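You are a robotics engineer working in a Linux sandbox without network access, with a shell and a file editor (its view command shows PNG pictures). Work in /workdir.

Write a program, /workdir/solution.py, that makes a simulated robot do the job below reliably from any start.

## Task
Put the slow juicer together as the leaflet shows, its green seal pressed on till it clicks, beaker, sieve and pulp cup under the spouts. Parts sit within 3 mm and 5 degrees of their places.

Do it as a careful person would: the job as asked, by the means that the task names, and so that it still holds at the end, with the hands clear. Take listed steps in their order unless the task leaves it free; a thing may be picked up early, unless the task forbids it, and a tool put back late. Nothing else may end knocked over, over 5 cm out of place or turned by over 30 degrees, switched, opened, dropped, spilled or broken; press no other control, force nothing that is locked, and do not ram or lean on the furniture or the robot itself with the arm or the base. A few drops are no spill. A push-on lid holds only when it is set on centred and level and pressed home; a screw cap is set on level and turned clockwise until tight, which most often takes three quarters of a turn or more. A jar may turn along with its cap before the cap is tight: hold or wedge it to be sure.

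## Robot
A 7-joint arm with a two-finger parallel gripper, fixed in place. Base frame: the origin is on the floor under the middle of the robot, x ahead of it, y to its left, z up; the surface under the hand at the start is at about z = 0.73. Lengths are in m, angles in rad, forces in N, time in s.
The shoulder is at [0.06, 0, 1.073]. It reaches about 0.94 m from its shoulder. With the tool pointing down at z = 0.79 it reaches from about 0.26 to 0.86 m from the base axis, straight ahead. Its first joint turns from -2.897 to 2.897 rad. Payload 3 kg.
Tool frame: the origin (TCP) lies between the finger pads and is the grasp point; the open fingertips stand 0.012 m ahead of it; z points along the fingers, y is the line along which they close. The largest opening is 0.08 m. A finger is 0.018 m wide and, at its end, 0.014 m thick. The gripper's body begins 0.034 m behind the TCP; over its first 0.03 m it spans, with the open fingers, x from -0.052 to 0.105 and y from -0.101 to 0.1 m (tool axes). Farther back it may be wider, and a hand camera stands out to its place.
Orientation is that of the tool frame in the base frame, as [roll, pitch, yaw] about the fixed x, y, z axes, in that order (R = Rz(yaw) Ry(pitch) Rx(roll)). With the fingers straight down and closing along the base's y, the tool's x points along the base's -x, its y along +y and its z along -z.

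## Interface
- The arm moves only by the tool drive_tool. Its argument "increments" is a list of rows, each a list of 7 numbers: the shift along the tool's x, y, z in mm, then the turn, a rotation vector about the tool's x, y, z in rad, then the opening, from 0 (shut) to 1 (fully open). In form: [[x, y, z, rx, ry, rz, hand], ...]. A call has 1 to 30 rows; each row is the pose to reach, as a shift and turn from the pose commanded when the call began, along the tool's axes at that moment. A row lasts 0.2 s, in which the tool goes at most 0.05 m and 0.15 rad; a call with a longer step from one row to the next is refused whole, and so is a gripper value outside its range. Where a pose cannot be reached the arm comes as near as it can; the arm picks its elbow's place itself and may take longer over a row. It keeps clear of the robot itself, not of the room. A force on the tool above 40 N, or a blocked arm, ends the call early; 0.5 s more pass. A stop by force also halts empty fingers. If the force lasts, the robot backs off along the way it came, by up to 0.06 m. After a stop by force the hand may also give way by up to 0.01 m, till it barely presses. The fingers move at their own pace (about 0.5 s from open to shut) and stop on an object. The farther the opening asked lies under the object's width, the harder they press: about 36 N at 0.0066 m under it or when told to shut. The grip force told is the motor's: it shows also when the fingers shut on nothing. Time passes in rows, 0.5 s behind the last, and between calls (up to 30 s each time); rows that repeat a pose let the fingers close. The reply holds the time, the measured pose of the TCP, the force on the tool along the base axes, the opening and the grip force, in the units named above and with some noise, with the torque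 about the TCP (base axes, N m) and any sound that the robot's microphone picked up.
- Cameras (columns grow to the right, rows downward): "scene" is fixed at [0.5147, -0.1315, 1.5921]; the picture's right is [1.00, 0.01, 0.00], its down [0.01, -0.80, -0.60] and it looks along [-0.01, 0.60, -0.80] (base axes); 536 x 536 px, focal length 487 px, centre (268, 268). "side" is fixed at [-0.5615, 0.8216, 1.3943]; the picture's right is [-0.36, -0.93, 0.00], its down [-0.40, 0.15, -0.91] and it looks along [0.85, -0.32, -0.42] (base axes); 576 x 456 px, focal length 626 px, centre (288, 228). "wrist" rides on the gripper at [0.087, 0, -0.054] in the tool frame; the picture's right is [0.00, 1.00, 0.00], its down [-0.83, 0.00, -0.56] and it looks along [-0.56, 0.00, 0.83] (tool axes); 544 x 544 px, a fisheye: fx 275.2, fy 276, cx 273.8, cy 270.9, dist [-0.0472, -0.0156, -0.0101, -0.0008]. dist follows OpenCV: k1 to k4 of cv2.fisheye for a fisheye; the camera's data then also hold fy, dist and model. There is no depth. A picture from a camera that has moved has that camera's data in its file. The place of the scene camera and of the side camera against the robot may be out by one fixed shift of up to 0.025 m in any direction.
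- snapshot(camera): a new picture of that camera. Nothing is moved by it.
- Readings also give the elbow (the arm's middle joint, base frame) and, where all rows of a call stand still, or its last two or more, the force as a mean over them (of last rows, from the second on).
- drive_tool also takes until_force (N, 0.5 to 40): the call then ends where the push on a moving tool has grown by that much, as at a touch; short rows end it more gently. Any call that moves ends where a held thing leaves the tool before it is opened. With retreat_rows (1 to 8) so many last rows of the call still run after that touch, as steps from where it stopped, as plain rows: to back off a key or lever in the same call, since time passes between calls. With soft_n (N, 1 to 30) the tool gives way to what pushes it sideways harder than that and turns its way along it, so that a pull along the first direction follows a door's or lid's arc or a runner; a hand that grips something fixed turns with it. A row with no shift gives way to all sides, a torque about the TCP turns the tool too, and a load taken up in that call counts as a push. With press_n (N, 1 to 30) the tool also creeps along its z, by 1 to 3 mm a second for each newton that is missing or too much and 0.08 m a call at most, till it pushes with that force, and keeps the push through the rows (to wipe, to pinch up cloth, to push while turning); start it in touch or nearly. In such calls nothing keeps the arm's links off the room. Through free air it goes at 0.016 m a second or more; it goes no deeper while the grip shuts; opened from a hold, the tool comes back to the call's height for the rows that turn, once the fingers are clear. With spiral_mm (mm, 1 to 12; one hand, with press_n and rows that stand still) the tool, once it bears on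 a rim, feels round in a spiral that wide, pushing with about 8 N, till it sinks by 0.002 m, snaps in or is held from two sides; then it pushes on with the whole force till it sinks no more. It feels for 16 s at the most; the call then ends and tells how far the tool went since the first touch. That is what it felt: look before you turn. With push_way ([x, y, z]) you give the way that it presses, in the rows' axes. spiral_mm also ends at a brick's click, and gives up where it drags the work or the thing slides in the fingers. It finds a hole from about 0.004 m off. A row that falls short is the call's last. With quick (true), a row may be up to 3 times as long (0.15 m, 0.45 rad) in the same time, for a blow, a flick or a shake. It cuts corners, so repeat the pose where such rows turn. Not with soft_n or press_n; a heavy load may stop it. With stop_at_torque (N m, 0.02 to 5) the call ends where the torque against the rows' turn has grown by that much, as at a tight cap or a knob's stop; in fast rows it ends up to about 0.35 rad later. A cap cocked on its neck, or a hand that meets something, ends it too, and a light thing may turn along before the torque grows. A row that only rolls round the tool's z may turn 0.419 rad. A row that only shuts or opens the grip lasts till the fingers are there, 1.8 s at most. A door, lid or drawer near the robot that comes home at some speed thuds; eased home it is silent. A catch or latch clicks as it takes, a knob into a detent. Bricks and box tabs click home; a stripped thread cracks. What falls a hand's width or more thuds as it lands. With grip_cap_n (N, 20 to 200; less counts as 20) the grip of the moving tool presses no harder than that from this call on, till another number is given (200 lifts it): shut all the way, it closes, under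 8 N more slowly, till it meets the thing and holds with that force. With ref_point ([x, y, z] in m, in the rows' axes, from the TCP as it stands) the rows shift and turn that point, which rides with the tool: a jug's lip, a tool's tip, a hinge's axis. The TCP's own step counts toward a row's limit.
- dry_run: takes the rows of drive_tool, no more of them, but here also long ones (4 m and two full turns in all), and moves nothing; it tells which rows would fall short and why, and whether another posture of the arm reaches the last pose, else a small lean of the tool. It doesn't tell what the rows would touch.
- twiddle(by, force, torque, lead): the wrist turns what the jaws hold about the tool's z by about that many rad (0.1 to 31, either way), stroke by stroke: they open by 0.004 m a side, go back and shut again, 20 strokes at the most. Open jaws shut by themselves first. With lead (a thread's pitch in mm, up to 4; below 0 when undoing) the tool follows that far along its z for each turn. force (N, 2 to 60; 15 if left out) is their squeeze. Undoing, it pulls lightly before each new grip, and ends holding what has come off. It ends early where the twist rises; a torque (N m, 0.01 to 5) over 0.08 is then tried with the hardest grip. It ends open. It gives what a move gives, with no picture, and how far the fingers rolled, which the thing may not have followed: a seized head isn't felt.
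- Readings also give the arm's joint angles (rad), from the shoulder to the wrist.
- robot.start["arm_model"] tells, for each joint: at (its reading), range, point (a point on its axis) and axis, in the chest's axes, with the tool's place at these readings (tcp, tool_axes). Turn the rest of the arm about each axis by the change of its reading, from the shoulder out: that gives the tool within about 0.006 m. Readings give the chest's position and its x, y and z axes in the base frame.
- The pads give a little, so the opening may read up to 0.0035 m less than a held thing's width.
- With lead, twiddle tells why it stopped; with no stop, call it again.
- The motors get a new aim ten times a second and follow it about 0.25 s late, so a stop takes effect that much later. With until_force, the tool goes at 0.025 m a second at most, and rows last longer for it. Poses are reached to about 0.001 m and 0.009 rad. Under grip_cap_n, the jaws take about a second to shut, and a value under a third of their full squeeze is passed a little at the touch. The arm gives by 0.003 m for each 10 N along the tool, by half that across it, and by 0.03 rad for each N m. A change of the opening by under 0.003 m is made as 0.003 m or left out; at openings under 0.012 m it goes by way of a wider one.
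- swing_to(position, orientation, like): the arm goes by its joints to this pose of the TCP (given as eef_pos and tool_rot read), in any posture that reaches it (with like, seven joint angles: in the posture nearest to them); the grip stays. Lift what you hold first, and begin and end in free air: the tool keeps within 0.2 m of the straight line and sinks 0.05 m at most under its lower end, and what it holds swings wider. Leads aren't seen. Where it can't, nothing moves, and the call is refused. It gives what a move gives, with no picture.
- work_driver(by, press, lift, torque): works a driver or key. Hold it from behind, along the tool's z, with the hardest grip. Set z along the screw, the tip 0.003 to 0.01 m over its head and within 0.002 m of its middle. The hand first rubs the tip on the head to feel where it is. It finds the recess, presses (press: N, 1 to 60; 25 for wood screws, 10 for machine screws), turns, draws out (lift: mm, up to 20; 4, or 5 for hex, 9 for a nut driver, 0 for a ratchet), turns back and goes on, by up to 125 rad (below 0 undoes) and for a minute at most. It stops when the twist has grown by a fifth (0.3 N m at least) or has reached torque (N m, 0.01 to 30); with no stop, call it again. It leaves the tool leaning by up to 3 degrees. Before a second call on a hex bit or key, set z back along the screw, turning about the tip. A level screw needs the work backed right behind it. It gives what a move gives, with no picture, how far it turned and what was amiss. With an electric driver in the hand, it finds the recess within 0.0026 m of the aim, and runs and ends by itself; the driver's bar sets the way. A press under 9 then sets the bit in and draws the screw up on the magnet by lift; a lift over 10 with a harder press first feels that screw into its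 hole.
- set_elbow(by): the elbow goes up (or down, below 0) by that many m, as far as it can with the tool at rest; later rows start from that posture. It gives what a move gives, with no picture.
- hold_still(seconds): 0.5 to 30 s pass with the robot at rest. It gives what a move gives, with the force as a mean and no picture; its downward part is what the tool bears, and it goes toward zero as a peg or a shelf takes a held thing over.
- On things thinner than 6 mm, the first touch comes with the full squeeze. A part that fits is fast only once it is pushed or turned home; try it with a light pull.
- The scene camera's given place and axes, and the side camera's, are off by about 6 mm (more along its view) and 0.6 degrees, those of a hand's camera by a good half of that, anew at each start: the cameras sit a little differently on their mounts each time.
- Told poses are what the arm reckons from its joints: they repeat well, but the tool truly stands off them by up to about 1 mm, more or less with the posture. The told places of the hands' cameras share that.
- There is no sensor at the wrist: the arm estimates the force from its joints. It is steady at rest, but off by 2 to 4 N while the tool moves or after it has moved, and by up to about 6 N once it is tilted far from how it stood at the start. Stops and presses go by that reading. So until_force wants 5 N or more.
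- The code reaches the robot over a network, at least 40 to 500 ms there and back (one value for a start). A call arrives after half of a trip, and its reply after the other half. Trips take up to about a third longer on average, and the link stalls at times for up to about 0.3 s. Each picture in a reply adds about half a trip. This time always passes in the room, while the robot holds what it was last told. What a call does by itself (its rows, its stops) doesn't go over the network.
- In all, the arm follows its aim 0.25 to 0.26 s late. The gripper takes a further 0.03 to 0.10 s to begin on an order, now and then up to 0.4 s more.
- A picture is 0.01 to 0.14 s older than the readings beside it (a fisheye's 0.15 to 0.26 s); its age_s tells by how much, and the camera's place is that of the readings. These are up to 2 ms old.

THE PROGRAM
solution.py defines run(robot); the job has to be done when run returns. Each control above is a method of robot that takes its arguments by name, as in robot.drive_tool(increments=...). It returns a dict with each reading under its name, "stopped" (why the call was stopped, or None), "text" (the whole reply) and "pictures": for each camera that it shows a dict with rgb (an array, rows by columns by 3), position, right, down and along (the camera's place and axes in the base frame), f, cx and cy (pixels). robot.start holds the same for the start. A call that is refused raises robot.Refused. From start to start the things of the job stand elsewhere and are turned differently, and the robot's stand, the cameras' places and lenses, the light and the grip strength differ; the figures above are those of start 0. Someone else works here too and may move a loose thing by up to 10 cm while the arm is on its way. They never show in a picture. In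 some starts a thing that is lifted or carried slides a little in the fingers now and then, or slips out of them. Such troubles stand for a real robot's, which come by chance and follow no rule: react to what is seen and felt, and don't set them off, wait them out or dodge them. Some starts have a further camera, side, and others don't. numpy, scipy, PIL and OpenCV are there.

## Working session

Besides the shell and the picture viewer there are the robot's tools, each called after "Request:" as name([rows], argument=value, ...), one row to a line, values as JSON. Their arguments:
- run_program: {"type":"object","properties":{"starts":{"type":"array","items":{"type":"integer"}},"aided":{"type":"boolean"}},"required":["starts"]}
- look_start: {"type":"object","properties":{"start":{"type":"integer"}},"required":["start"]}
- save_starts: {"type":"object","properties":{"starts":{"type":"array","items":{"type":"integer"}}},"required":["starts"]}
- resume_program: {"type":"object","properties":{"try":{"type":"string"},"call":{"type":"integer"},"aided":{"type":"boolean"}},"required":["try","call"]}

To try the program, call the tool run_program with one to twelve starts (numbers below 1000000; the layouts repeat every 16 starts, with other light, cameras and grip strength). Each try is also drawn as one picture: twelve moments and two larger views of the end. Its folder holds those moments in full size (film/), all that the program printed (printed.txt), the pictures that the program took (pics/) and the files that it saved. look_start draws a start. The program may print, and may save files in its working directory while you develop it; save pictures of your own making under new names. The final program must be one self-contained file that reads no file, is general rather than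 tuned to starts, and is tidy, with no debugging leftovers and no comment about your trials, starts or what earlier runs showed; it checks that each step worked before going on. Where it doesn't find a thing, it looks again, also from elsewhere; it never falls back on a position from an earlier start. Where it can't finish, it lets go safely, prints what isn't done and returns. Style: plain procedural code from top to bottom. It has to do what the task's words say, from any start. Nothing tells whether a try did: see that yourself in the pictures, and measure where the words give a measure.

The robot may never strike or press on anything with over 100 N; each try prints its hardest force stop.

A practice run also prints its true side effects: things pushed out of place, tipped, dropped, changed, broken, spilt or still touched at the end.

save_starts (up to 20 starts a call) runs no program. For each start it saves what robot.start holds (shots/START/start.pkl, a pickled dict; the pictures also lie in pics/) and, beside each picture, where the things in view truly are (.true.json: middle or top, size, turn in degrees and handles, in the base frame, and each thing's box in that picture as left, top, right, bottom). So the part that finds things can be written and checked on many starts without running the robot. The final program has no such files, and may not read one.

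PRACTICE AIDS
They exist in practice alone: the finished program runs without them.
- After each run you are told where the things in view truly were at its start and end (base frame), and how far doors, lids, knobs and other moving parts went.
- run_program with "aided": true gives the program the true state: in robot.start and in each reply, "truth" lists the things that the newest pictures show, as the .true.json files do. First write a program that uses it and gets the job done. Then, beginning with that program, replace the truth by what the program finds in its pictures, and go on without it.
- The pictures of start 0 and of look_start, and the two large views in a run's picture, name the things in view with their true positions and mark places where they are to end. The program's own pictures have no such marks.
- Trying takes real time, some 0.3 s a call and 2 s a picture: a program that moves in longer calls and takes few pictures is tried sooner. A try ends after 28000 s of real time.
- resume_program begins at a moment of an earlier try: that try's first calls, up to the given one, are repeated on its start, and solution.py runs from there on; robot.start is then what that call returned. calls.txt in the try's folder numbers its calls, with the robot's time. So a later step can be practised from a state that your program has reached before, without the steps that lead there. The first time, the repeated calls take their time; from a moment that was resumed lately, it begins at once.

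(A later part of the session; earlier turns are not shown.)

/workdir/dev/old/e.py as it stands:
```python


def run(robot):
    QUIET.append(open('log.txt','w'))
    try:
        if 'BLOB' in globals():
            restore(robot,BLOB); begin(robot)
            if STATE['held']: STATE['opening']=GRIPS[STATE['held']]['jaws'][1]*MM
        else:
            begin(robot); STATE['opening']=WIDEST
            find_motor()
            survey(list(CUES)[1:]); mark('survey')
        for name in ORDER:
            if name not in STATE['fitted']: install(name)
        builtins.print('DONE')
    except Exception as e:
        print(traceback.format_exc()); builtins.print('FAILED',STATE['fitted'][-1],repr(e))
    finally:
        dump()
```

```bash
cd /workdir; cat dev/p0.py dev/p4.py
```

```text
"""Put the slow juicer together.

Each part is found by fitting its outline to pictures of the wrist camera. It is then taken, measured again in the
fingers, lowered into its place by feel and checked with another picture. The order is the leaflet's.
"""


# ---------------------------------------------------------------- taking a part
# spot: where the TCP goes, in the part's frame; jaws: opening on the way in, opening asked, width held (mm)
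GRIPS = {
    "beaker": dict(spot=(0, 0, 78), jaws=(80, 0, 71)),
    "cup": dict(spot=(0, 0, 78), jaws=(80, 0, 71)),
    "sieve": dict(spot=(0, 0, 25), jaws=(80, 0, 73)),
    "bowl": dict(spot=(54.5, 0, 66), jaws=(30, 0, 3)),
    "stopper": dict(spot=(0, 0, 24), jaws=(36, 0, 17)),
    "seal": dict(spot=(0, 0, 14.5), jaws=(41, 23, 23)),
    "frame": dict(spot=(0, 0, 59), jaws=(46, 80, 65)),
    "strainer": dict(spot=(0, 0, 65), jaws=(34, 80, 50)),
    "auger": dict(spot=(0, 0, 73), jaws=(40, 0, 19.5)),
    "lid": dict(spot=(0, -16, 86), jaws=(64, 0, 42)),
    "pusher": dict(spot=(0, 0, 78), jaws=(64, 0, 43)),
}
HEADINGS = np.radians(np.arange(0, 360, 10))
OVER_RIMS = TABLE + 0.0138


def toward_back():
    return bearing(STATE["parts"]["motor"][1][:, 1])


def ground_under(name, pose):
    return pose[0] - (0 if is_upright(pose) else girth(name)) * Z


def footing(name):
    """Radius of the ground that a part stands on."""
    return 34 * MM if name == "strainer" else girth(name)


def tip_depth(lean):
    """How far the fingertips reach below the TCP, in mm."""
    return 12 * np.cos(lean) + 9 * abs(np.sin(lean))


def grip_pose(name, grasp):
    """The tool's pose for a grasp of a part, with the fingertips just clear of the ground."""
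    (spot, heading, lean, _), pose = grasp, STATE["parts"][name]
    tool = pose[0] + pose[1] @ spot * MM, hand_axes(heading, lean)
    return at_height(tool, max(tool[0][2], ground_under(name, pose)[2] + (2 + tip_depth(lean)) * MM))


def grasps(name):
    """The ways to hold a part: the spot, the hand's heading and lean, and whether the part can be fitted when so held.
    A stopper that lies is held aslant, to be turned upright, or else plucked from above the height of a tray's rim."""
    spot, (place, axes) = np.array(GRIPS[name]["spot"], float), STATE["parts"][name]
    leans = np.radians([0, -10, 10, -20, 20])
    if not is_upright(STATE["parts"][name]):
        aslant = [(spot, bearing(-np.sign(lean) * axes[:, 2]), lean, True) for lean in np.radians([-48, -40, -32, 20])]
        above = max(0.7, (OVER_RIMS - place[2]) / MM if len(STATE["rims"]) else 0)
        return aslant + [(13 * Z + (above + tip_depth(lean)) * axes[2], heading, lean, False)
                         for heading in HEADINGS for lean in np.radians(np.arange(-48, 22, 6))]
    if name == "bowl":
        return [(turn(angle * Z) @ spot, bearing(axes[:, 0]) + angle + side * np.pi / 2, lean, True)
                for angle in np.radians(np.arange(-225, 46, 15)) for side in (1, -1) for lean in leans]
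    headings = HEADINGS
    if name in ("seal", "stopper"):
        headings, leans = np.radians(np.arange(0, 360, 3)), np.radians(np.arange(-48, 22, 3))
    return [(spot, heading, lean, lean == 0 or name not in ("seal", "auger")) for heading in headings for lean in leans]


def ways_to_take(name, without=None, only_final=False):
    """The grasps of a part for which there is room, with their costs."""
    way_in, _, width = GRIPS[name]["jaws"]
    cylinders, opening, pose = columns(skip=[name, without]), max(way_in, width) * MM, STATE["parts"][name]
    liked = bearing(pose[1][:, 1]) if "boxes" in SHAPES[name] else toward_back()
    options = []
    for grasp in grasps(name):
        (spot, heading, _, final), tool = grasp, grip_pose(name, grasp)
        cost = tool_cost(tool, opening, cylinders) if final or not only_final else np.inf
        if np.isfinite(cost):
            cost += 0.1 * abs(wrap(heading - liked)) + 0.005 * np.linalg.norm(spot - GRIPS[name]["spot"])
            cost += 0 if final else 2 if is_upright(pose) else 4
            fingers = np.vstack([finger_points(tool, gap * MM) for gap in (way_in, width)])
            cost += 6 * np.clip(1 - gap_to(STATE["rims"], fingers) / (5 * MM), 0, 1)
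            cost += sum(np.cos(heading - tried) ** 8 for tried in STATE["tried"])
            if "boxes" in SHAPES[name]:
                cost += min(2 * strain(compose(home(name), compose(inverse(pose), tool))), 3) ** 2
            options.append((cost, grasp))
    return options


def is_held():
    """Whether the opening, and for the soft seal also the force, suit the part that should be in the fingers."""
    name = STATE["held"]
    if name == "seal":
        return STATE["reply"]["grip_force"] > SEAL_SPRING and STATE["width"] > 0.018
    return abs(STATE["width"] / MM - GRIPS[name]["jaws"][2]) < (2.5 if STATE["final"] else 10)


def check_hold():
    if not is_held():
        st("NOT HELD")  # DEV
        raise Setback("it is not between the fingers")


def close_in(name):
    """Come above a part and measure it from there, anew where it is not as expected; gives the grasp."""
    TAG[0] = "take " + name  # DEV
    for _ in range(3):
        grasp = cheapest(ways_to_take(name))
        STATE["opening"], (place, axes) = WIDEST, STATE["parts"][name]
        travel(within_reach(shifted(grip_pose(name, grasp), 0.05 * Z)))
        DBG.clear()  # DEV
        found = find(name, [look()], place, 0.03)
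        print("   take", name, grasp[0].round(), np.degrees(grasp[1:3]).round(), grasp[3], err(name), [(round(d[1], 2), round(d[2], 2)) for d in DBG])  # DEV
        now = STATE["parts"][name]
        if np.linalg.norm(now[0] - place) < 0.012 and now[1][:, 2] @ axes[:, 2] > 0.99:
            STATE["tried"].append(grasp[1])
            if not found:
                raise Setback("it is no longer where it was")
            return grasp
    raise Setback("the looks at it do not agree")


def take(name):
    way_in, asked, _ = np.array(GRIPS[name]["jaws"]) * MM
    grasp = close_in(name)
    tool, STATE["opening"], STATE["final"] = grip_pose(name, grasp), way_in, grasp[3]
    settle(shifted(tool, 0.025 * Z), within=0.5 * MM)
    move(tool)
    set_jaws(asked, 200 if name == "auger" else 30)
    st("gripped " + name)  # DEV
    pose = STATE["parts"].pop(name)
    STATE["vacated"].append((footing(name), ground_under(name, pose)))
    STATE["stance"] = shifted(pose, -ground_under(name, pose))
    STATE["held"], STATE["grip"] = name, compose(inverse(STATE["tool"]), pose)
    check_hold()
    move(within_reach(shifted(STATE["tool"], 0.03 * Z)))
    check_hold()
    STATE["tried"] = []


def let_go():
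    """Open the fingers where they are and draw them out."""
    name = STATE["held"]
    STATE["parts"][name], STATE["held"] = compose(STATE["tool"], STATE["grip"]), None
    set_jaws(GRIPS[name]["jaws"][0] * MM)
    move(within_reach(shifted(STATE["tool"], 0.06 * Z)))


# ---------------------------------------------------------------- placing a part
# The part that carries it, its foot in that part's frame, and the depth to which it goes in (mm).
HOMES = {"beaker": ("motor", SEAT["beaker"], 5), "cup": ("motor", SEAT["cup"], 5), "sieve": ("beaker", (0, 0, 66), 18),
         "bowl": ("motor", (0, 0, 122), 44), "stopper": ("bowl", (-66, -46, 27), 10), "seal": ("bowl", (0, 0, 11), 25),
         "frame": ("bowl", (0, 0, 10), 66), "strainer": ("bowl", (0, 0, 10), 66), "auger": ("bowl", (0, 0, 10), 66),
         "lid": ("bowl", (0, 0, 69), 18), "pusher": ("lid", (0, -16, 29), 67)}
INSIDE = ("seal", "frame", "strainer", "auger")
ROUND = [turn(angle * Z) @ X for angle in np.radians([0, 180, 120, 300, 60, 240])]


def home(name):
    host, offset, _ = HOMES[name]
    return compose(STATE["parts"][host], (np.array(offset) * MM, np.eye(3)))


def tool_for(target):
    return compose(target, inverse(STATE["grip"]))


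def ways_to_put(target, skip=()):
    """The turns of the held part at a target that the hand can manage, with their costs."""
    cylinders, options = columns(skip), []
    for spin in [0] if "boxes" in SHAPES[STATE["held"]] else HEADINGS:
        pose = target[0], turn(spin * Z) @ target[1]
        tool = tool_for(pose)
        cost = tool_cost(tool, STATE["width"] + 0.008, cylinders) + 0.1 * abs(wrap(as_numbers(tool)[6] - toward_back()))
        options.append((cost, pose))
    return options


def cost_to_take(name, **options):
    return min((cost for cost, _ in ways_to_take(name, **options)), default=np.inf)


def set_down(room_for=None):
    """Set the held part down on a handy place that a part has left free, leaving room to take another."""
    name, stance, cylinders, options = STATE["held"], STATE["stance"], columns(), []
    for radius, ground in STATE["vacated"]:
        if radius >= (footing(name) if is_upright(stance) else 0.03) and gap_to(cylinders, ground[None]) > girth(name) - 5 * MM:
            puts = ways_to_put(shifted(stance, ground))
            for alike in [puts] if is_upright(stance) else [[put] for put in puts]:
                STATE["parts"][name] = alike[0][1]
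                extra = min(cost_to_take(name, only_final=True), 10) + (cost_to_take(room_for) if room_for else 0)
                del STATE["parts"][name]
                options += [(cost + extra, pose) for cost, pose in alike]
    tool = tool_for(cheapest(options))
    travel(within_reach(shifted(tool, 0.015 * Z)))
    move(shifted(tool, 0.01 * Z))
    feel(-0.016 * Z)
    st(f"set down {name} high by {(STATE['tool'][0][2] - tool[0][2]) * 1000:.1f}")  # DEV
    let_go()


def bring_over(name):
    """Carry the held part above its place and measure it there; gives the tool's pose that puts it home."""
    TAG[0] = "put " + name  # DEV
    target = cheapest(ways_to_put(home(name), ("motor", "bowl", *INSIDE) if name in INSIDE else ()))
    travel(shifted(tool_for(target), (HOMES[name][2] + 15) * MM * Z))
    check_hold()
    if not measure_grip():
        raise Setback("it does not sit right in the fingers")
    return tool_for(target)


def lower(tool, depth, slack, beyond=5 * MM):
    """Lower the held part to a pose of the tool, aiming so far beyond it; where it catches, try it turned or shifted."""
    place, axes = compose(tool, STATE["grip"])
    if "boxes" in SHAPES[STATE["held"]]:
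        tries = [(place, turn(spin * Z) @ axes) for spin in np.radians([0, 1.5, -1.5, 3, -3])]
        tries += [(place + 1.4 * MM * way, axes) for way in ROUND]
    else:
        tries = [(place, axes)] + [(place + radius * MM * way, axes) for radius in (1.2, 2.4) for way in ROUND]
    lift = depth + 4 * MM
    for target in tries:
        settle(shifted(tool_for(target), lift * Z), STATE["grip"][0])
        touched = feel(-(lift + beyond) * Z)
        high = STATE["tool"][0][2] - tool[0][2]
        st(f"down {STATE['held']} {((target[0] - place)[:2] * 1000).round(1)} {np.degrees(turn_between(axes, target[1])[2]):.1f}: high by {high * 1000:.1f}")  # DEV
        if beyond > 0 and not touched:
            raise Setback("there is nothing under it")
        if high < slack:
            return
        lift = high + 4 * MM
        if STATE["held"] == "bowl":
            lift = depth + 4 * MM
            move(shifted(tool, (lift + 0.01) * Z))
            measure_grip()
    raise Setback("it does not go in")


def put_plain(name):
    """Set a part on its seat; lid and pusher are let go just above theirs, so as not to jolt the loose parts under them."""
    beyond = -1.2 if name in ("lid", "pusher") else 5
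    lower(bring_over(name), HOMES[name][2] * MM, (2.2 if name in SEAT else 3.5) * MM, beyond * MM)
    let_go()


def sits_right(name):
    """Look at a part's place and tell whether the part is in it."""
    TAG[0] = "inspect " + name  # DEV
    STATE["opening"], target = WIDEST, home(name)
    STATE["parts"][name] = target
    headings = (toward_back() + np.pi / 2, toward_back()) if name in ("bowl", "lid") else (as_numbers(STATE["tool"])[6],)
    views = close_views(name, headings, 0.04)
    (place, axes), support = fit_pose(SHAPES[name], views, target, (0.002, 0.002, 0.002, 0.03, 0.03, 0.03), (6, 4, 3, 2, 2),
                                      others=neighbours(name))
    spin = wrap(bearing(axes[:, 0]) - bearing(target[1][:, 0]))
    print("   inspect", name, ((place - target[0]) * 1000).round(1), np.degrees(turn_between(target[1], axes)).round(1), round(support, 2), err(name)); show(name)  # DEV
    STATE["parts"][name] = np.r_[place[:2], target[0][2]], turn(spin * Z) @ target[1]
    tilt = np.degrees(np.linalg.norm(tipping(Z, axes[:, 2])))
    return support > 0.4 and np.linalg.norm(place - target[0]) < 4 * MM and tilt < (1.2 if name == "lid" else 5)


def press(force, deepest=0.0, drift=np.zeros(3), steps=1):
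    """Press down in short steps, drifting sideways over so many of them, until the force, a depth or a click."""
    (place, axes), clicks = STATE["tool"], STATE["clicks"]
    for step in range(1, 16):
        sink = 2 * MM * (STATE["reply"]["contact_force"][2] < force)
        aim = np.r_[(place + drift * min(1, step / steps))[:2], STATE["tool"][0][2] - sink]
        stopped = send([(aim, axes)] * 3)
        LOG.append(f"{(STATE['tool'][0][2] - place[2]) * 1000:.1f}@{STATE['reply']['contact_force'][2]:.0f}")  # DEV
        if stopped or STATE["clicks"] > clicks or STATE["tool"][0][2] < deepest:
            break
        if step >= steps and STATE["reply"]["contact_force"][2] > force:
            break
    print("      press", " ".join(LOG)); LOG.clear()  # DEV


def unload():
    send([shifted(STATE["tool"], 0.012 * Z)] * 3)


# ---------------------------------------------------------------- the stopper
STOPPER_HEAD = dict(body=[(0, 8), (8.8, 8), (8.8, 20.6), (7.5, 22), (0, 22)])
BOWL_GIVE = 2.3 * MM  # so far the socket moves outward as the bowl tips under a push


def outward():
    return unit((home("stopper")[0] - STATE["parts"]["bowl"][0]) * (1, 1, 0))


def put_stopper(name):
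    tool = bring_over(name)
    lower(tool, HOMES[name][2] * MM, 8 * MM)
    press(12, tool[0][2] - 2 * MM, BOWL_GIVE * outward(), 4)
    let_go()


def see_stopper(name):
    """Measure the stopper from two sides and tell whether it is in its socket."""
    TAG[0] = "see stopper"  # DEV
    STATE["opening"], STATE["parts"][name] = WIDEST, home(name)
    views = close_views(name, bearing(-outward()) + np.radians([-50, 50]), 0.05)
    STATE["parts"][name], support = fit_pose(STOPPER_HEAD, views, home(name), (0.003, 0.003, 0.002, 0.3, 0.3, 0),
                                             (8, 6, 4, 3, 2, 2), home(name)[0] + 15 * MM * Z)
    pose = STATE["parts"][name]  # DEV
    print("   stopper", ((pose[0] - home("stopper")[0]) * 1000).round(1), "lean", np.degrees(pose[1][:2, 2]).round(1), round(support, 2)); show("stopper")  # DEV
    return support > 0.55


def push_stopper_home(name):
    """Press the stopper with the shut fingertips, drawing it upright, until it sits."""
    for attempt in range(4):
        place, axes = STATE["parts"][name]
        STATE["opening"] = 0
        travel((place + 22 * MM * axes[:, 2] + 20 * MM * Z, hand_axes(bearing(-outward()))))
        feel(-14 * MM * Z)
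        press(18 + 3 * attempt, drift=BOWL_GIVE / 2 * outward() - 0.02 * axes[:, 2], steps=6)
        unload()
        if not see_stopper(name):
            raise Setback("it has left its socket")
        place, axes = STATE["parts"][name]
        if place[2] < home(name)[0][2] + (0.8 + 0.2 * attempt) * MM and axes[2, 2] > np.cos(np.radians(6 + attempt)):
            return
    raise Setback("it does not go home")


# ---------------------------------------------------------------- the seal
HUB = dict(body=[(0, 10), (11, 10), (11, 22), (6, 22), (6, 34), (0, 34)])
ROCKING = ((0, 1), (0, 2), (0, 3), (1.5, 2), (1.5, 0.5), (0, 1), (-1.5, 0.5), (-1.5, 2), (0, 1.5), (0, 0), (0, -1.5), (0, 0))


def put_seal(name):
    """Pass the seal down the shaft as far as the hand fits into the bowl, and let it drop onto the hub."""
    tool = bring_over(name)
    lowest = STATE["parts"]["bowl"][0][2] + 0.042
    settle(at_height(tool, lowest + 0.011))
    feel(-0.011 * Z)
    st("seal down")  # DEV
    if STATE["tool"][0][2] > lowest + 0.004:
        raise Setback("it does not go onto the shaft")
    let_go()


def see_seal(name):
    """Measure the seal from two sides and tell whether it is round the shaft, level or cocked."""
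    TAG[0] = "see seal"  # DEV
    bowl, fits = STATE["parts"]["bowl"], []
    STATE["opening"] = WIDEST
    views = close_views("bowl", (toward_back() + np.pi / 2, toward_back()), 0.02)
    for tilt, height, aside, count in ((0, 12, 0, 1), (12, 18, 2, 8), (25, 18, 0, 8), (0, 22, 3, 6)):
        for way in (turn(angle * Z) @ X for angle in np.arange(count) * 2 * np.pi / count):
            guess = bowl[0] + (height * Z + aside * way) * MM, turn(np.radians(tilt) * np.cross(Z, way))
            fits.append(fit_pose(SHAPES[name], views, guess, (0.002, 0.002, 0.002, 0.15, 0.15, 0), (4, 3, 2, 2), others=[(HUB, bowl)]))
    STATE["parts"][name], support = max(fits, key=lambda fit: fit[1])
    pose = STATE["parts"][name]  # DEV
    print("   seal", ((pose[0] - bowl[0]) * 1000).round(1), "tilt", np.degrees(np.arccos(pose[1][2, 2])).round(1), "high", np.degrees(bearing(-pose[1][:, 2])).round(), round(support, 2)); show("seal")  # DEV
    return support > 0.55


def auger_over_hub(side):
    """The tool's pose that holds the auger off the hub's middle, so that its skirt lies over one side of the seal."""
    foot = STATE["parts"]["bowl"][0] - 0.012 * side + 0.038 * Z
    tools = [(foot - axes @ STATE["grip"][0], axes) for axes in (hand_axes(bearing(side) + k * np.pi / 2) for k in (1, -1))]
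    return min(tools, key=lambda tool: abs(wrist_roll(tool)))


def work_seal(side, force):
    """Draw the auger's skirt across the hub, which levels a cocked seal, till it sinks onto the seal; then press and rock."""
    travel(shifted(auger_over_hub(side), 0.045 * Z))
    if not measure_grip():
        raise Setback("the auger does not sit right in the fingers")
    tool, clicks = auger_over_hub(side), STATE["clicks"]
    hub_top = STATE["parts"]["bowl"][0][2] + 0.022 + STATE["grip"][0][2]
    settle(tool, STATE["grip"][0], 0.5 * MM)
    feel(-0.022 * Z)
    foot_at("touch", side)  # DEV
    press(11, min(hub_top - 0.7 * MM, STATE["tool"][0][2] - 1.4 * MM), 6 * MM * side, 12)
    foot_at("drawn", side)  # DEV
    if STATE["clicks"] == clicks and STATE["tool"][0][2] < hub_top:
        press(force, hub_top - 6 * MM)
        place, axes = STATE["tool"]
        foot = place + axes @ STATE["grip"][0]
        leans = [turn(np.radians(a * side + b * np.cross(Z, side))) @ axes for a, b in ROCKING for _ in range(2)]
        if STATE["clicks"] == clicks:
            send([(foot - lean @ STATE["grip"][0], lean) for lean in leans])
        foot_at("rocked", side)  # DEV
    unload()
    move(shifted(tool, 0.045 * Z))


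def click_seal(name):
    """The fingers cannot reach the seal in the bowl, so the auger's skirt presses it on."""
    axes = STATE["parts"][name][1]
    side = unit(-axes[:, 2] * (1, 1, 0)) if axes[2, 2] < np.cos(0.1) else turn(toward_back() * Z) @ Y
    if STATE["clicks"] == 0:
        fetch("auger")
        for attempt in range(6):
            if STATE["clicks"] == 0:
                TAG[0] = "work seal"  # DEV
                work_seal(turn(2.4 * attempt * Z) @ side, min(24 + 3 * attempt, 31))
        set_down()
    if not see_seal(name) or STATE["clicks"] == 0:
        raise Setback("it has not clicked")
    sits_right("bowl")


# ---------------------------------------------------------------- the job
ORDER = ("beaker", "cup", "sieve", "bowl", "stopper", "seal", "frame", "strainer", "auger", "lid", "pusher")
# How a part is put in, how that is checked, and how it is then pressed home.
METHODS = {"stopper": (put_stopper, see_stopper, push_stopper_home), "seal": (put_seal, see_seal, click_seal)}


def make_room(name):
    """Move aside a loose part that keeps the hand from the named one."""
    place, cost = STATE["parts"][name][0], cost_to_take(name)
    near = [other for other, pose in STATE["parts"].items()
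            if cost > 6 and other not in STATE["fitted"] + [name] and np.linalg.norm(pose[0] - place) < 0.35]
    cost_without, other = min(((cost_to_take(name, without=other), other) for other in near), default=(cost, None))
    if cost_without < cost - 3:
        print("   make room", other, cost, cost_without)  # DEV
        take(other)
        set_down(room_for=name)


def fetch(name):
    """Take a part so that it can be fitted; where it lies badly for that, set it down elsewhere first."""
    locate(name)
    make_room(name)
    for _ in range(3):
        take(name)
        if STATE["final"]:
            return
        set_down()
    raise Setback("it cannot be held as it has to be")


def rise():
    """Go slowly up by a hand's breadth, as far as the arm will."""
    start, end = STATE["tool"], within_reach(shifted(STATE["tool"], 0.07 * Z))
    send([(place, start[1]) for place in np.linspace(start[0], end[0], 15)[1:]])


def back_off():
    """Rise clear after a setback, and set down what is still in the hand."""
    if STATE["held"] and not is_held():
        let_go()
    rise()
    if STATE["held"]:
        set_down()


def persist(step, name):
    """Do a step, and begin it anew after a setback."""
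    for tries_left in range(4, -1, -1):
        try:
            return step(name)
        except Setback as setback:
            print(f"{name}: {setback}.")
            back_off()
            if tries_left == 0:
                raise


def place_part(name):
    """Put a part in its place, unless it has already got there."""
    put, is_there, _ = METHODS.get(name, (put_plain, sits_right, None))
    if name in STATE["parts"] and np.linalg.norm((STATE["parts"][name][0] - home(name)[0])[:2]) < 0.03:
        if is_there(name):
            return
        del STATE["parts"][name]
    fetch(name)
    mark(name + "_held")  # DEV
    put(name)
    if not is_there(name):
        raise Setback("it is not in its place")


def install(name):
    STATE["clicks"] = 0
    persist(place_part, name)
    STATE["fitted"].append(name)
    if name in METHODS:
        mark(name + "_in")  # DEV
        persist(METHODS[name][2], name)
    mark(name)  # DEV


def stand_down():
    """End with an empty hand, well above everything."""
    try:
        if STATE["held"]:
            feel(-0.25 * Z, step=0.01)
            let_go()
    except Setback as setback:
        print(f"Letting go: {setback}.")
    rise()
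    rise()


def run(robot):
    STATE.update(robot=robot, mount=np.zeros(6), parts={}, rims=np.zeros((0, 4)), vacated=[], fitted=["motor"], tried=[],
                 held=None, clicks=0, opening=WIDEST)
    read(robot.start)
    to_do = list(ORDER)
    try:
        persist(find_motor, "motor")
        persist(survey, [name for name in CUES if name in ORDER])
        mark("survey")  # DEV
        while to_do:
            install(to_do[0])
            to_do.pop(0)
        print("The juicer is put together.")
    except (Setback, robot.Refused) as trouble:
        print(traceback.format_exc())  # DEV
        print(f"Stopped: {trouble}. Not done: {', '.join(to_do)}.")
    stand_down()
```

```bash
cd /workdir; cat dev/p2.py dev/p3.py
```

```text
# ---------------------------------------------------------------- moving the arm
class Setback(Exception):
    """A step went otherwise than planned."""


def hand_axes(heading, lean=0.0):
    """Fingers down and the camera facing the heading; lean tips the fingers that way."""
    return turn(heading * Z) @ turn(-lean * Y) @ DOWN


def bearing(v):
    return np.arctan2(v[1], v[0])


def wrap(angle):
    return (angle + np.pi) % (2 * np.pi) - np.pi


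def tipping(a, b):
    """Shortest rotation vector that takes direction a to direction b."""
    axis = np.cross(a, b)
    return unit(axis) * np.arctan2(np.linalg.norm(axis), a @ b)


def wrist_roll(tool):
    """How far the hand is rolled from the middle of the wrist's range."""
    place, axes = tool
    level = turn(tipping(axes[:, 2], -Z)) @ axes
    return wrap(bearing(-level[:, 0]) - bearing(place) - np.pi / 4)


def as_numbers(tool):
    """Place, tilt and heading of a pose, so that a blend of two never passes the wrist's stop."""
    return np.r_[tool[0], tipping(-Z, tool[1][:, 2]), wrist_roll(tool) + bearing(tool[0]) + np.pi / 4]


def listen(reply):
    if reply.get("heard"): print("      heard", reply["heard"], reply["time"])  # DEV
    if any(sound in str(reply.get("heard")) for sound in ("snap", "click")):
        STATE["clicks"] += 1
    return reply


def read(reply):
    STATE["tool"] = np.array(reply["eef_pos"], float), Rotation.from_euler("xyz", reply["tool_rot"]).as_matrix()
    STATE["width"] = reply["grip_width"]
    STATE["reply"] = reply
    if reply.get("truth"): note_truth(reply)  # DEV
    return listen(reply)


def send(poses, **options):
    """One call of drive_tool; gives the reason if it ended early."""
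    place, axes = STATE["tool"]
    rows = [[*((p - place) @ axes / MM), *(turn_between(axes, a) @ axes), STATE["opening"] / WIDEST] for p, a in poses]
    reply = read(STATE["robot"].drive_tool(increments=np.array(rows).tolist(), **options))
    if reply["stopped"] and "changed by" not in reply["stopped"]: print("      stop", reply["time"], reply["stopped"][:150], reply["eef_pos"], reply["contact_force"])  # DEV
    if STATE["held"] and "left the tool" in str(reply["stopped"]):
        if STATE["held"] == "seal" and reply["grip_force"] > SEAL_SPRING:
            nearest = np.argmin([np.linalg.norm(p - STATE["tool"][0]) for p, _ in poses])
            return send(poses[nearest:], **options)
        STATE["parts"][STATE["held"]], STATE["held"] = compose(STATE["tool"], STATE["grip"]), None
        raise Setback("it slipped from the fingers")
    return reply["stopped"]


def drive(way, step=0.04, rest=1, **options):
    """Drive through the poses of a way; gives the reason if the robot stopped early."""
    rows, start = [], as_numbers(STATE["tool"])
    for end in map(as_numbers, way):
        count = int(max(np.linalg.norm((end - start)[:3]) / step, np.linalg.norm((end - start)[3:]) / 0.1)) + 1
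        rows += list(np.linspace(start, end, count + 1)[1:])
        start = end
    poses = [(row[:3], turn(row[3:6]) @ hand_axes(row[6])) for row in rows + rows[-1:] * rest]
    for first in range(0, len(poses), 25):
        batch = poses[first:first + 25]
        stopped = send(batch, **options)
        if stopped:
            return stopped
        if np.linalg.norm(STATE["tool"][0] - batch[-1][0]) > 0.008: print("SHORT", STATE["tool"][0], batch[-1][0], STATE["reply"]["text"][:250])  # DEV
        if "out of reach" in STATE["reply"]["text"] and np.linalg.norm(STATE["tool"][0] - batch[-1][0]) > 0.008:
            raise Setback("the arm fell short")
    return None


def move(*way):
    """Go slowly through poses near other things."""
    if drive(way, step=0.005, rest=2, until_force=12):
        st("MET")  # DEV
        raise Setback("the hand met something")


def settle(tool, point=np.zeros(3), within=0.3 * MM):
    """Bring a point that rides with the tool finely to where a pose has it.
    The joints stick in tiny moves, so each correction backs off and comes in anew."""
    goal, back = tool[0] + tool[1] @ point, 4 * MM * Z + 1.5 * MM * unit(np.cross(Z, tool[0]))
    for _ in range(8):
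        move(shifted(tool, back), tool)
        place, axes = STATE["tool"]
        error = goal - place - axes @ point
        if np.linalg.norm(error * (1, 1, 0.4)) < within:
            return
        tool = place + error, axes


def shifted(pose, shift):
    return pose[0] + shift, pose[1]


def at_height(pose, height):
    return shifted(pose, (height - pose[0][2]) * Z)


def feel(shift, force=6, step=2 * MM):
    """Go by a shift until something pushes back; tells whether it did."""
    return bool(drive([shifted(STATE["tool"], shift)], step=step, rest=0, until_force=force))


def set_jaws(opening, force=200):
    STATE["opening"] = min(opening, WIDEST)
    send([STATE["tool"]] * 5, grip_cap_n=force)


def look():
    """A picture of the wrist camera, taken at rest."""
    send([STATE["tool"]] * 2)
    reply = listen(STATE["robot"].snapshot(camera="wrist"))
    keep(reply)  # DEV
    return make_view(reply["pictures"]["wrist"], STATE["tool"], STATE["width"])


# ---------------------------------------------------------------- room for the hand
def block_points(low, high):
    ranges = [np.linspace(a, b, int(2 + (b - a) / gap)) for a, b, gap in zip(low, high, (12, 12, 40))]
    return np.stack(np.meshgrid(*ranges), -1).reshape(-1, 3) * MM


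HAND = np.vstack([block_points((-30, -101, -110), (30, 101, -34)), block_points((-52, -45, -110), (-30, 45, -50)),
                  block_points((30, -40, -110), (105, 40, -53))])
FINGER = np.vstack([block_points((-9, 1, -8), (9, 15, 12)), block_points((-10, 12, -30), (10, 27, -22))])


def columns(skip=()):
    """Upright cylinders (x, y, radius, top) that enclose the parts standing about."""
    found = []
    for name, (place, axes) in STATE["parts"].items():
        for radius, top, x, y in SHAPES[name]["bulk"] if name not in skip else ():
            middle = place + axes @ (x, y, 0) * MM
            if axes[2, 2] > 0.9:
                found.append((*middle[:2], radius * MM, place[2] + top * MM))
            else:
                for p in np.linspace(middle, middle + axes[:, 2] * top * MM, 4):
                    found.append((*p[:2], radius * MM, p[2] + radius * MM))
    return np.array(found).reshape(-1, 4)


def gap_to(cylinders, points):
    aside = np.linalg.norm(points[:, None, :2] - cylinders[:, :2], axis=-1) - cylinders[:, 2]
    return np.maximum(aside, points[:, None, 2] - cylinders[:, 3]).min(initial=1.0)


def wrist_of(tool):
    place, axes = tool
    out = place - SHOULDER
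    return place - 0.207 * axes[:, 2] - 0.088 * unit(out - (out @ axes[:, 2]) * axes[:, 2])


def arm_balls(tool):
    """Middles of balls, 0.05 m in radius, that enclose the wrist and the forearm."""
    wrist, along = wrist_of(tool), tool[1][:, 2]
    back = unit(unit(SHOULDER - wrist) + 0.25 * Z)
    left = unit(np.cross(along, back))
    return np.array([wrist + a * left + b * back for a in (0, 0.04, 0.08) for b in (0, 0.05, 0.1, 0.15)]
                    + [tool[0] - d * along for d in (0.15, 0.2, 0.25)])


def finger_points(tool, opening):
    finger = FINGER + opening / 2 * Y
    return tool[0] + np.vstack([finger, finger * (1, -1, 1)]) @ tool[1].T


def clearance(tool, opening, cylinders):
    """Least gap between the hand or wrist and the parts, the table and the counter behind the juicer."""
    body = tool[0] + HAND @ tool[1].T
    gaps = [gap_to(cylinders, np.vstack([body, finger_points(tool, opening)])), gap_to(cylinders, arm_balls(tool)) - 0.05,
            body[:, 2].min() - TABLE - 2 * TRAY_FLOOR]
    if "edge" in STATE:
        gaps.append(((STATE["edge"][0] - body) @ STATE["edge"][1]).min() - 0.015)
    return min(gaps)


def arm_length(tool):
    return np.linalg.norm(wrist_of(tool) - SHOULDER)


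def strain(tool):
    """Zero for a pose that suits the arm; above one where it is out of range."""
    return max(0.0, (arm_length(tool) - 0.69) / 0.028, (0.26 - arm_length(tool)) / 0.06, (0.33 - np.hypot(*tool[0][:2])) / 0.06,
               (abs(wrist_roll(tool)) - 2.2) / 0.55)


def tool_cost(tool, opening, cylinders):
    """What speaks against a pose of the hand: little room, a strained arm, a lean."""
    effort = strain(tool)
    if effort > 1:
        return np.inf
    gap = clearance(tool, opening, cylinders)
    if gap < 2 * MM:
        return np.inf
    return 2 * effort ** 2 + 3 * max(0.0, 1 - gap / 0.02) ** 2 + 3 * np.linalg.norm(tipping(-Z, tool[1][:, 2]))


def cheapest(options):
    """The best of (cost, choice) pairs."""
    cost, choice = min(options, key=lambda option: option[0], default=(np.inf, None))
    if np.isinf(cost):
        raise Setback("there is no room for the hand")
    return choice


def safe_height(a, b):
    """Height at which the hand and what it holds pass over all that stands between two poses."""
    hang = max(0.03, *(0.015 - (HAND @ axes.T)[:, 2].min() for _, axes in (a, b)))
    if STATE["held"]:
        hang = max(hang, np.linalg.norm(STATE["grip"][0]) + 0.015)
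    cylinders, line = columns(), np.linspace(a[0][:2], b[0][:2], 30)
    sweep = 0.13 + 0.3 * (1 + max(a[1][2, 2], b[1][2, 2]))
    near = np.linalg.norm(line[:, None] - cylinders[:, :2], axis=-1).min(0) < cylinders[:, 2] + sweep
    return cylinders[near, 3].max(initial=TABLE + 0.10) + hang + 0.015


def within_reach(tool):
    """The pose, moved toward the robot or away from it as far as needed."""
    for _ in range(100):
        if not 0.26 < arm_length(tool) < 0.712:
            tool = shifted(tool, np.sign(0.5 - arm_length(tool)) * 0.005 * unit(tool[0] * (1, 1, 0)))
    return tool


def travel(tool):
    """Go up, across and down to a pose."""
    now = STATE["tool"]
    height = safe_height(now, tool)
    way = [at_height(now, max(height, now[0][2])), at_height(tool, max(height, tool[0][2]))]
    if drive([within_reach(pose) for pose in way], rest=0):
        raise Setback("the hand met something")
    move(tool)


# ---------------------------------------------------------------- knowing where the parts are
# Places to look from, in metres to the right of the motor and behind it.
STATIONS = ((-0.26, -0.03), (0, -0.03), (0.26, -0.03), (0.36, -0.12), (0.13, 0.1), (-0.13, 0.1), (-0.36, -0.12))


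def view_pose(target, heading, lean, distance):
    axes = hand_axes(heading, lean)
    return target - distance * axes[:, 2], axes


def overview(place):
    """A picture from high above a place."""
    place = unit(place * (1, 1, 0)) * max(np.hypot(*place[:2]), 0.35) + (TABLE + 0.35) * Z
    travel(within_reach((place, hand_axes(bearing(place), np.radians(-15)))))
    return look()


def calibrate():
    """Measure the motor and the wrist camera's mount together, from views all round."""
    TAG[0] = "calibrate"  # DEV
    foot, views = STATE["parts"]["motor"][0], []
    for roll, lean, distance in ((-80, 0, 0.08), (-30, -25, 0.14), (0, 0, 0.08), (45, 20, 0.15), (90, 0, 0.08),
                                 (120, -25, 0.14), (170, 0, 0.08)):
        tool = view_pose(foot + 0.125 * Z, bearing(foot) + np.radians(roll), np.radians(lean), distance)
        if np.isfinite(tool_cost(tool, WIDEST, columns())):
            travel(tool)
            views.append(look())
    STATE["mount"] = np.zeros(6)
    STATE["parts"]["motor"], support = fit_pose(
        SHAPES["motor"], views, STATE["parts"]["motor"], (0.01, 0.01, 0.0003, 0, 0, 0.1), (12, 9, 6, 4, 3, 2, 2, 2),
        mount_sigma=(0.005, 0.005, 0.005, 0.01, 0.01, 0.01))
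    print("   motor", err("motor"), round(support, 2), len(views), STATE["mount"] * 1000)  # DEV
    return support > 0.6


def find_motor(name):
    """Find the motor where the scene camera suggests, or else by looking round."""
    scene = make_view(STATE["robot"].snapshot(camera="scene")["pictures"]["scene"])
    guesses = [place for score, place in likely_places(name, CUES[name], [scene], 0.4 * X, 0.7) if score > 0.52]
    guesses += [turn(angle * Z) @ STATE["tool"][0] for angle in (0, -0.5, -1.0, -1.5)]
    TAG[0] = "first"  # DEV
    if not any(find(name, [overview(place)], place, 0.25) and calibrate() for place in guesses):
        raise Setback("it was not found")


def survey(names):
    """Look over the whole table until the named parts are found."""
    TAG[0] = "survey"  # DEV
    foot, axes = STATE["parts"]["motor"]
    views = []
    for station in STATIONS:
        views.append(overview(foot + axes @ (*station, 0)))
        if len(views) == 3 and "edge" not in STATE:
            STATE["edge"] = back_edge(views)
            print("   edge", (STATE["edge"][0] - foot) @ axes)  # DEV
        if len(views) >= 3:
            names = [name for name in names if not find(name, views, foot, 0.6)]
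            if not names:
                return
    print("   NOT FOUND", names)  # DEV


def locate(name):
    """Look again where a loose part and its neighbours are, since they may have been moved."""
    TAG[0] = "locate " + name  # DEV
    if name in STATE["parts"]:
        place = STATE["parts"][name][0]
        view = overview(place)
        for other, (spot, _) in list(STATE["parts"].items()):
            if other not in STATE["fitted"] and np.linalg.norm(spot - place) < 0.25:
                DBG.clear()  # DEV
                found = find(other, [view], spot, 0.13)
                if not found or np.linalg.norm(spot - STATE["parts"][other][0]) > 0.008: print("   LOCATE", other, found, ((STATE["parts"][other][0] - spot) * 1000).round(), err(other), [(round(d[1], 2), round(d[2], 2)) for d in DBG])  # DEV
                if other == name and found:
                    STATE["rims"] = tray_rims(name, view)
                elif other == name:
                    del STATE["parts"][name]
    if name not in STATE["parts"]:
        survey([name])
    if name not in STATE["parts"]:
        raise Setback("it was not found")


def neighbours(name):
    """The parts that may hide a given one."""
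    near = [(SHAPES[other], pose) for other, pose in STATE["parts"].items()
            if other != name and np.linalg.norm(pose[0] - STATE["parts"][name][0]) < 0.2]
    if STATE["held"]:
        near.append((SHAPES[STATE["held"]], compose(STATE["tool"], STATE["grip"])))
    return near


def close_views(name, headings, gap):
    """Pictures from a gap above a part, with the hand turned about as the headings ask."""
    top, views = STATE["parts"][name][0] + height_of(name) * Z, []
    for wanted in headings:
        tools = [view_pose(top, wanted + aside, lean, gap + more) for aside in np.radians([0, 30, -30, 60, -60, 180])
                 for lean in np.radians([0, 20, -20]) for more in (0, 0.05)]
        travel(cheapest([(tool_cost(tool, WIDEST, columns()) + 0.01 * k, tool) for k, tool in enumerate(tools)]))
        views.append(look())
    return views


def squared(grip, hub):
    """A grip of the bowl, shifted so that the bowl's axis passes through a point."""
    off, along = hub - grip[0], grip[1][:, 2]
    return shifted(grip, off - (off @ along) * along)


def measure_grip():
    """See where the held part really sits in the fingers; it may have slid or turned. Tells whether it was recognised."""
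    view, name, tool = look(), STATE["held"], STATE["tool"]
    squash = np.diag([1, min(1, STATE["width"] / 0.034) if name == "seal" else 1, 1])
    grip, pivot = (STATE["grip"][0], squash @ STATE["grip"][1]), np.zeros(3)
    if name == "bowl":
        pivot = np.sign(grip[0][1]) * BOWL_WALL * Y
        grip = squared(grip, pivot)
    guess = compose(tool, grip)
    sigma = (0.0005 if name == "seal" else 0.002, 0.001 if name == "bowl" else 0.0005, 0.002, 0.02, 0.06, 0.04)
    guesses = [shifted(guess, -slide * MM * Z) for slide in (0, 4, 8)]
    guesses += [(guess[0], turn(spin * Z) @ guess[1]) for spin in np.radians([2.5, -2.5]) if "boxes" in SHAPES[name]]
    fits = [fit_pose(SHAPES[name], [view], pose, sigma, (6, 4, 3, 2, 2), tool[0] + tool[1] @ pivot, tool[1]) for pose in guesses]
    pose, support = fits[np.argmax([fit[1] - 0.04 * (k > 0) for k, fit in enumerate(fits)])]
    place, axes = compose(inverse(tool), pose)
    before = STATE["grip"]  # DEV
    grip = place, Rotation.from_matrix(np.linalg.inv(squash) @ axes).as_matrix()
    STATE["grip"] = squared(grip, pivot) if name == "bowl" else grip
    print("   grip", name, (STATE["grip"][0] * 1000).round(1), "moved", ((STATE["grip"][0] - before[0]) * 1000).round(1), np.degrees(turn_between(before[1], STATE["grip"][1])).round(1), [round(float(f[1]), 2) for f in fits], in_hand(name))  # DEV
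    return support > (0.24 if name == "bowl" else 0.3)
```

Request:
resume_program(try="062_start84", call=134, aided=true)

```text
start 84: the program ran to its end; ended at 657 s after 236 calls; force stops 0; side effects: sj bowl is still touched; picture: runs/068_start84/film.png
truly, at the start (base frame, m): juicer motor middle [0.498, 0.427, 0.812], turned -45.0 degrees; juicer bowl middle [0.217, 0.556, 0.774], turned -45.0 degrees; wiper frame middle [0.278, 0.677, 0.762], turned -45.0 degrees; juicer strainer middle [0.393, 0.611, 0.765], turned -45.0 degrees; auger middle [0.651, 0.091, 0.771], turned -45.0 degrees; chute lid middle [0.57, 0.194, 0.781], turned -45.0 degrees; fruit pusher middle [0.813, 0.247, 0.773], turned -45.0 degrees; spout stopper middle [0.252, 0.428, 0.745], turned -93.0 degrees; juice beaker middle [0.639, 0.295, 0.775], turned -45.0 degrees; pulp cup middle [0.703, 0.161, 0.775], turned -140.0 degrees; froth sieve middle [0.742, 0.328, 0.747], turned -45.0 degrees; green seal middle [0.438, 0.783, 0.734], turned -138.0 degrees; left draining tray middle [0.295, 0.603, 0.736], turned -45.0 degrees
truly, at the end (base frame, m): juicer motor middle [0.498, 0.428, 0.812], turned -45.0 degrees; juicer bowl middle [0.508, 0.439, 0.942], turned -44.0 degrees; wiper frame middle [0.278, 0.677, 0.762], turned -45.0 degrees; juicer strainer middle [0.393, 0.611, 0.765], turned -45.0 degrees; auger middle [0.651, 0.091, 0.771], turned -45.0 degrees; chute lid middle [0.57, 0.194, 0.781], turned -45.0 degrees; fruit pusher middle [0.813, 0.247, 0.773], turned -45.0 degrees; spout stopper middle [0.252, 0.428, 0.745], turned -93.0 degrees; juice beaker middle [0.408, 0.455, 0.779], turned -94.0 degrees; pulp cup middle [0.525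, 0.338, 0.779], turned -105.0 degrees; froth sieve middle [0.409, 0.455, 0.817], turned -45.0 degrees; green seal middle [0.438, 0.783, 0.734], turned -138.0 degrees; right draining tray middle [0.674, 0.224, 0.736], turned -45.0 degrees; left draining tray middle [0.295, 0.603, 0.736], turned -45.0 degrees; juicer leaflet middle [0.836, 0.73, 1.033], turned -45.0 degrees
```

```bash
cd /workdir; cat dev/e.py; ls runs | tail -3; grep -E "ERROR|grip|down bowl|SETBACK" runs/068_start84/log.txt | cut -c1-200
```

```text
def run(robot):
    QUIET.append(open('log.txt','w'))
    try:
        restore(robot,BLOB); read(robot.start); STATE.setdefault('final',True)
        m=STATE['parts']['motor']
        for dx,dy,a in ((0,0,0),(2,0,0),(-2,0,0),(0,2,0),(0,-2,0),(0,0,2.5),(0,0,-2.5),(1.2,1.2,-1.5),(-1.2,-1.2,1.5)):
            STATE['parts']['motor']=m[0]+m[1]@(dx*MM,dy*MM,0),turn(np.radians(a)*Z)@m[1]
            print('ERROR',dx,dy,a)
            try:
                tool=bring_over('bowl'); lower(tool,44*MM,3.5*MM)
            except Setback as s: print('SETBACK',s)
            move(shifted(STATE['tool'],0.05*Z))
    except Exception as e:
        print(traceback.format_exc()); builtins.print('FAILED',STATE['fitted'][-1],repr(e))
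    finally:
        dump()
066_start81
067_start94
068_start84
ERROR 0 0 0
   grip bowl [-0.1 53.3 65.9] moved [ 0.1 -1.2 -0.6] [ 0.1 -0.1 -0.5] [0.45, 0.36, 0.17, 0.45, 0.45] true [ 0.3 53.3 67.6] tilt 0
   down bowl [0. 0.] 0.0: high by 0.7 t 285.5 p [0.5451, 0.3988, 0.9183] F [0.1, -0.5, 1.0] w 0.0036 25.5
ERROR 2 0 0
   grip bowl [-0.1 53.2 65.8] moved [-0.  -0.1 -0.1] [ 0.1 -0.   0. ] [0.43, 0.34, 0.18, 0.4, 0.44] true [ 0.6 52.8 67.1] tilt 0
   down bowl [0. 0.] 0.0: high by 0.9 t 304.8 p [0.5453, 0.3976, 0.9184] F [0.9, 0.9, 0.1] w 0.0036 24.9
ERROR -2 0 0
   grip bowl [-0.2 53.3 65.9] moved [-0.1  0.   0.1] [-0.  -0.1 -0. ] [0.45, 0.45, 0.19, 0.29, 0.44] true [-0.1 52.5 66.8] tilt 0
   down bowl [0. 0.] 0.0: high by 35.4 t 323.9 p [0.544, 0.3995, 0.953] F [0.4, 1.5, 0.8] w 0.0036 25.3
   grip bowl [-0.4 53.2 65.6] moved [-0.2 -0.  -0.3] [ 0.  -0.2  0. ] [0.46, 0.36, 0.19, 0.41, 0.45] true [ 0.6 53.2 66.2] tilt 0
   down bowl [0. 0.] 1.5: high by 36.8 t 335.5 p [0.5441, 0.4016, 0.9544] F [2.3, 1.3, -0.8] w 0.0036 25.1
   grip bowl [-0.8 53.2 66.1] moved [-0.3 -0.   0.4] [ 0.  -0.3 -0. ] [0.45, 0.46, 0.18, 0.33, 0.42] true [-0.8 53.2 67.6] tilt 0
   down bowl [0. 0.] -1.5: high by 31.7 t 346.2 p [0.5428, 0.3995, 0.9493] F [1.1, 0.4, -0.2] w 0.0036 24.8
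   grip bowl [-0.8 53.2 66.2] moved [-0.  -0.   0.1] [ 0.  -0.   0.1] [0.47, 0.35, 0.18, 0.4, 0.45] true [ 0.4 52.9 67.5] tilt 0
   down bowl [0. 0.] 3.0: high by 36.7 t 363.6 p [0.545, 0.4026, 0.9543] F [-0.8, 1.5, 0.3] w 0.0036 25.5
   grip bowl [-1.  53.2 66. ] moved [-0.2  0.1 -0.1] [-0.  -0.2 -0. ] [0.48, 0.36, 0.17, 0.43, 0.48] true [-0.5 53.2 67.4] tilt 0
   down bowl [0. 0.] -3.0: high by 32.4 t 381.2 p [0.5418, 0.3985, 0.95] F [1.1, 1.0, -1.1] w 0.0036 25.4
   grip bowl [-1.  53.3 65.8] moved [ 0.   0.  -0.3] [-0.  -0.  -0.1] [0.47, 0.34, 0.17, 0.43, 0.48] true [-0.2 53.4 67.4] tilt 1
   down bowl [1.4 0. ] 0.0: high by 1.0 t 394.4 p [0.5453, 0.3996, 0.9186] F [0.9, -1.9, 1.0] w 0.0036 25.3
ERROR 0 2 0
   grip bowl [-1.  53.4 66.2] moved [-0.   0.1  0.4] [-0.1 -0.   0. ] [0.47, 0.36, 0.18, 0.44, 0.47] true [-0.1 53.  67.3] tilt 0
   down bowl [0. 0.] 0.0: high by 0.7 t 420.8 p [0.5454, 0.3999, 0.9187] F [1.2, -1.0, 1.4] w 0.0036 25.1
ERROR 0 -2 0
   grip bowl [-0.9 53.4 66.4] moved [ 0.1 -0.   0.2] [0.  0.1 0. ] [0.45, 0.36, 0.17, 0.39, 0.45] true [-0.3 53.1 67.9] tilt 1
   down bowl [0. 0.] 0.0: high by 30.3 t 433.5 p [0.5438, 0.3981, 0.9485] F [1.7, 1.8, -1.7] w 0.0036 25.3
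   grip bowl [-1.1 53.4 66.3] moved [-0.2  0.1 -0.1] [-0.1 -0.2 -0. ] [0.45, 0.36, 0.18, 0.44, 0.46] true [-0.1 52.9 66.7] tilt 0
   down bowl [0. 0.] 1.5: high by 0.5 t 445.2 p [0.5447, 0.3985, 0.9187] F [3.2, 0.4, -0.2] w 0.0036 25.1
ERROR 0 0 2.5
   grip bowl [-2.1 53.2 65.8] moved [-1.1 -0.3 -0.6] [ 0.2 -0.9  0.2] [0.49, 0.49, 0.18, 0.47, 0.49] true [-1.2 52.7 68.1] tilt 1
   down bowl [0. 0.] 0.0: high by 36.6 t 459.0 p [0.5466, 0.4016, 0.954] F [1.1, 2.7, -0.5] w 0.0036 25.6
   grip bowl [-2.4 53.3 65.6] moved [-0.3  0.2 -0.2] [-0.1 -0.3  0.1] [0.47, 0.48, 0.18, 0.3, 0.39] true [-2.3 53.2 66.9] tilt 0
   down bowl [0. 0.] 1.5: high by 36.4 t 470.7 p [0.5474, 0.4016, 0.9538] F [0.5, 0.3, -0.9] w 0.0036 25.2
   grip bowl [-2.6 53.3 65.6] moved [-0.2 -0.  -0. ] [ 0.  -0.2 -0.1] [0.47, 0.48, 0.19, 0.29, 0.46] true [-2.  53.8 67.5] tilt 0
   down bowl [0. 0.] -1.5: high by 0.8 t 492.3 p [0.5455, 0.3986, 0.9182] F [2.4, 0.8, 0.0] w 0.0036 24.8
ERROR 0 0 -2.5
   grip bowl [-2.7 53.1 66. ] moved [-0.1 -0.2  0.5] [ 0.1 -0.1  0. ] [0.47, 0.47, 0.19, 0.33, 0.48] true [-2.  53.2 66.2] tilt 0
   down bowl [0. 0.] 0.0: high by 30.3 t 510.6 p [0.5432, 0.3976, 0.948] F [0.0, 2.9, -0.4] w 0.0036 25.0
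   grip bowl [-3.1 53.4 66.1] moved [-0.4  0.3  0.1] [-0.2 -0.3 -0.1] [0.5, 0.51, 0.19, 0.45, 0.5] true [-2.1 53.4 67. ] tilt 1
   down bowl [0. 0.] 1.5: high by 0.2 t 523.8 p [0.5443, 0.3984, 0.9179] F [0.4, 0.9, 0.4] w 0.0036 25.0
ERROR 1.2 1.2 -1.5
   grip bowl [-3.4 53.3 66.1] moved [-0.3 -0.1  0. ] [ 0.  -0.3 -0. ] [0.5, 0.44, 0.17, 0.45, 0.47] true [-2.8 53.4 66.7] tilt 0
   down bowl [0. 0.] 0.0: high by 0.1 t 543.0 p [0.545, 0.3984, 0.918] F [-0.6, 1.4, 0.3] w 0.0036 24.6
ERROR -1.2 -1.2 1.5
   grip bowl [-3.7 53.3 65.8] moved [-0.3 -0.1 -0.3] [ 0.1 -0.2  0. ] [0.5, 0.5, 0.17, 0.48, 0.52] true [-3.  53.  66.4] tilt 0
   down bowl [0. 0.] 0.0: high by 36.5 t 557.8 p [0.5448, 0.4001, 0.9541] F [-0.3, 1.7, -1.9] w 0.0036 25.0
   grip bowl [-3.8 53.3 65.9] moved [-0.2  0.1  0.2] [-0.1 -0.2 -0. ] [0.52, 0.52, 0.17, 0.47, 0.52] true [-3.7 52.9 67.4] tilt 0
   down bowl [0. 0.] 1.5: high by 37.4 t 568.0 p [0.5446, 0.4008, 0.955] F [-0.4, 0.4, 0.3] w 0.0036 25.6
   grip bowl [-3.9 53.4 66.4] moved [-0.1  0.   0.5] [-0.  -0.   0.1] [0.52, 0.53, 0.18, 0.47, 0.52] true [-3.3 52.5 67.1] tilt 0
   down bowl [0. 0.] -1.5: high by 30.8 t 585.5 p [0.5436, 0.3987, 0.9484] F [3.3, 1.0, -1.2] w 0.0036 24.9
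   grip bowl [-4.4 53.2 65.9] moved [-0.5 -0.1 -0.5] [ 0.1 -0.4  0. ] [0.54, 0.51, 0.2, 0.48, 0.53] true [-3.8 52.3 67.2] tilt 0
   down bowl [0. 0.] 3.0: high by 36.5 t 599.9 p [0.5466, 0.4025, 0.9541] F [-0.7, 1.1, -0.7] w 0.0036 25.2
   grip bowl [-4.5 53.4 65.9] moved [-0.1  0.1  0. ] [-0.1 -0.1 -0.1] [0.53, 0.54, 0.19, 0.5, 0.51] true [-3.6 53.3 66.7] tilt 0
   down bowl [0. 0.] -3.0: high by 31.2 t 617.8 p [0.5428, 0.3977, 0.9488] F [1.0, 0.1, -0.3] w 0.0036 24.8
   grip bowl [-4.5 53.3 66. ] moved [-0.  -0.1  0.1] [ 0.1 -0.   0.1] [0.52, 0.53, 0.21, 0.48, 0.52] true [-4.1 53.4 67.3] tilt 0
   down bowl [1.4 0. ] 0.0: high by 37.0 t 626.5 p [0.5462, 0.4007, 0.9546] F [-0.9, 0.0, 0.1] w 0.0036 24.6
   grip bowl [-4.7 53.4 65.8] moved [-0.2  0.1 -0.2] [-0.1 -0.2  0. ] [0.53, 0.49, 0.2, 0.49, 0.54] true [-3.5 52.7 67. ] tilt 1
   down bowl [-1.4  0. ] 0.0: high by 37.0 t 633.8 p [0.5434, 0.4004, 0.9546] F [1.1, 0.8, -1.3] w 0.0036 25.5
   grip bowl [-5.  53.3 66.1] moved [-0.2 -0.1  0.3] [ 0.1 -0.2 -0. ] [0.54, 0.53, 0.2, 0.49, 0.53] true [-3.6 53.4 67.7] tilt 1
   down bowl [-0.7  1.2] 0.0: high by 36.6 t 642.6 p [0.5445, 0.4015, 0.9542] F [0.8, 1.6, -0.8] w 0.0036 25.3
   grip bowl [-5.1 53.3 65.9] moved [-0.2  0.  -0.2] [-0.  -0.2 -0. ] [0.53, 0.49, 0.17, 0.48, 0.53] true [-4.  52.9 67.8] tilt 1
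   down bowl [ 0.7 -1.2] 0.0: high by 0.9 t 654.0 p [0.5448, 0.3988, 0.9185] F [3.0, 0.2, -0.5] w 0.0036 25.3
```

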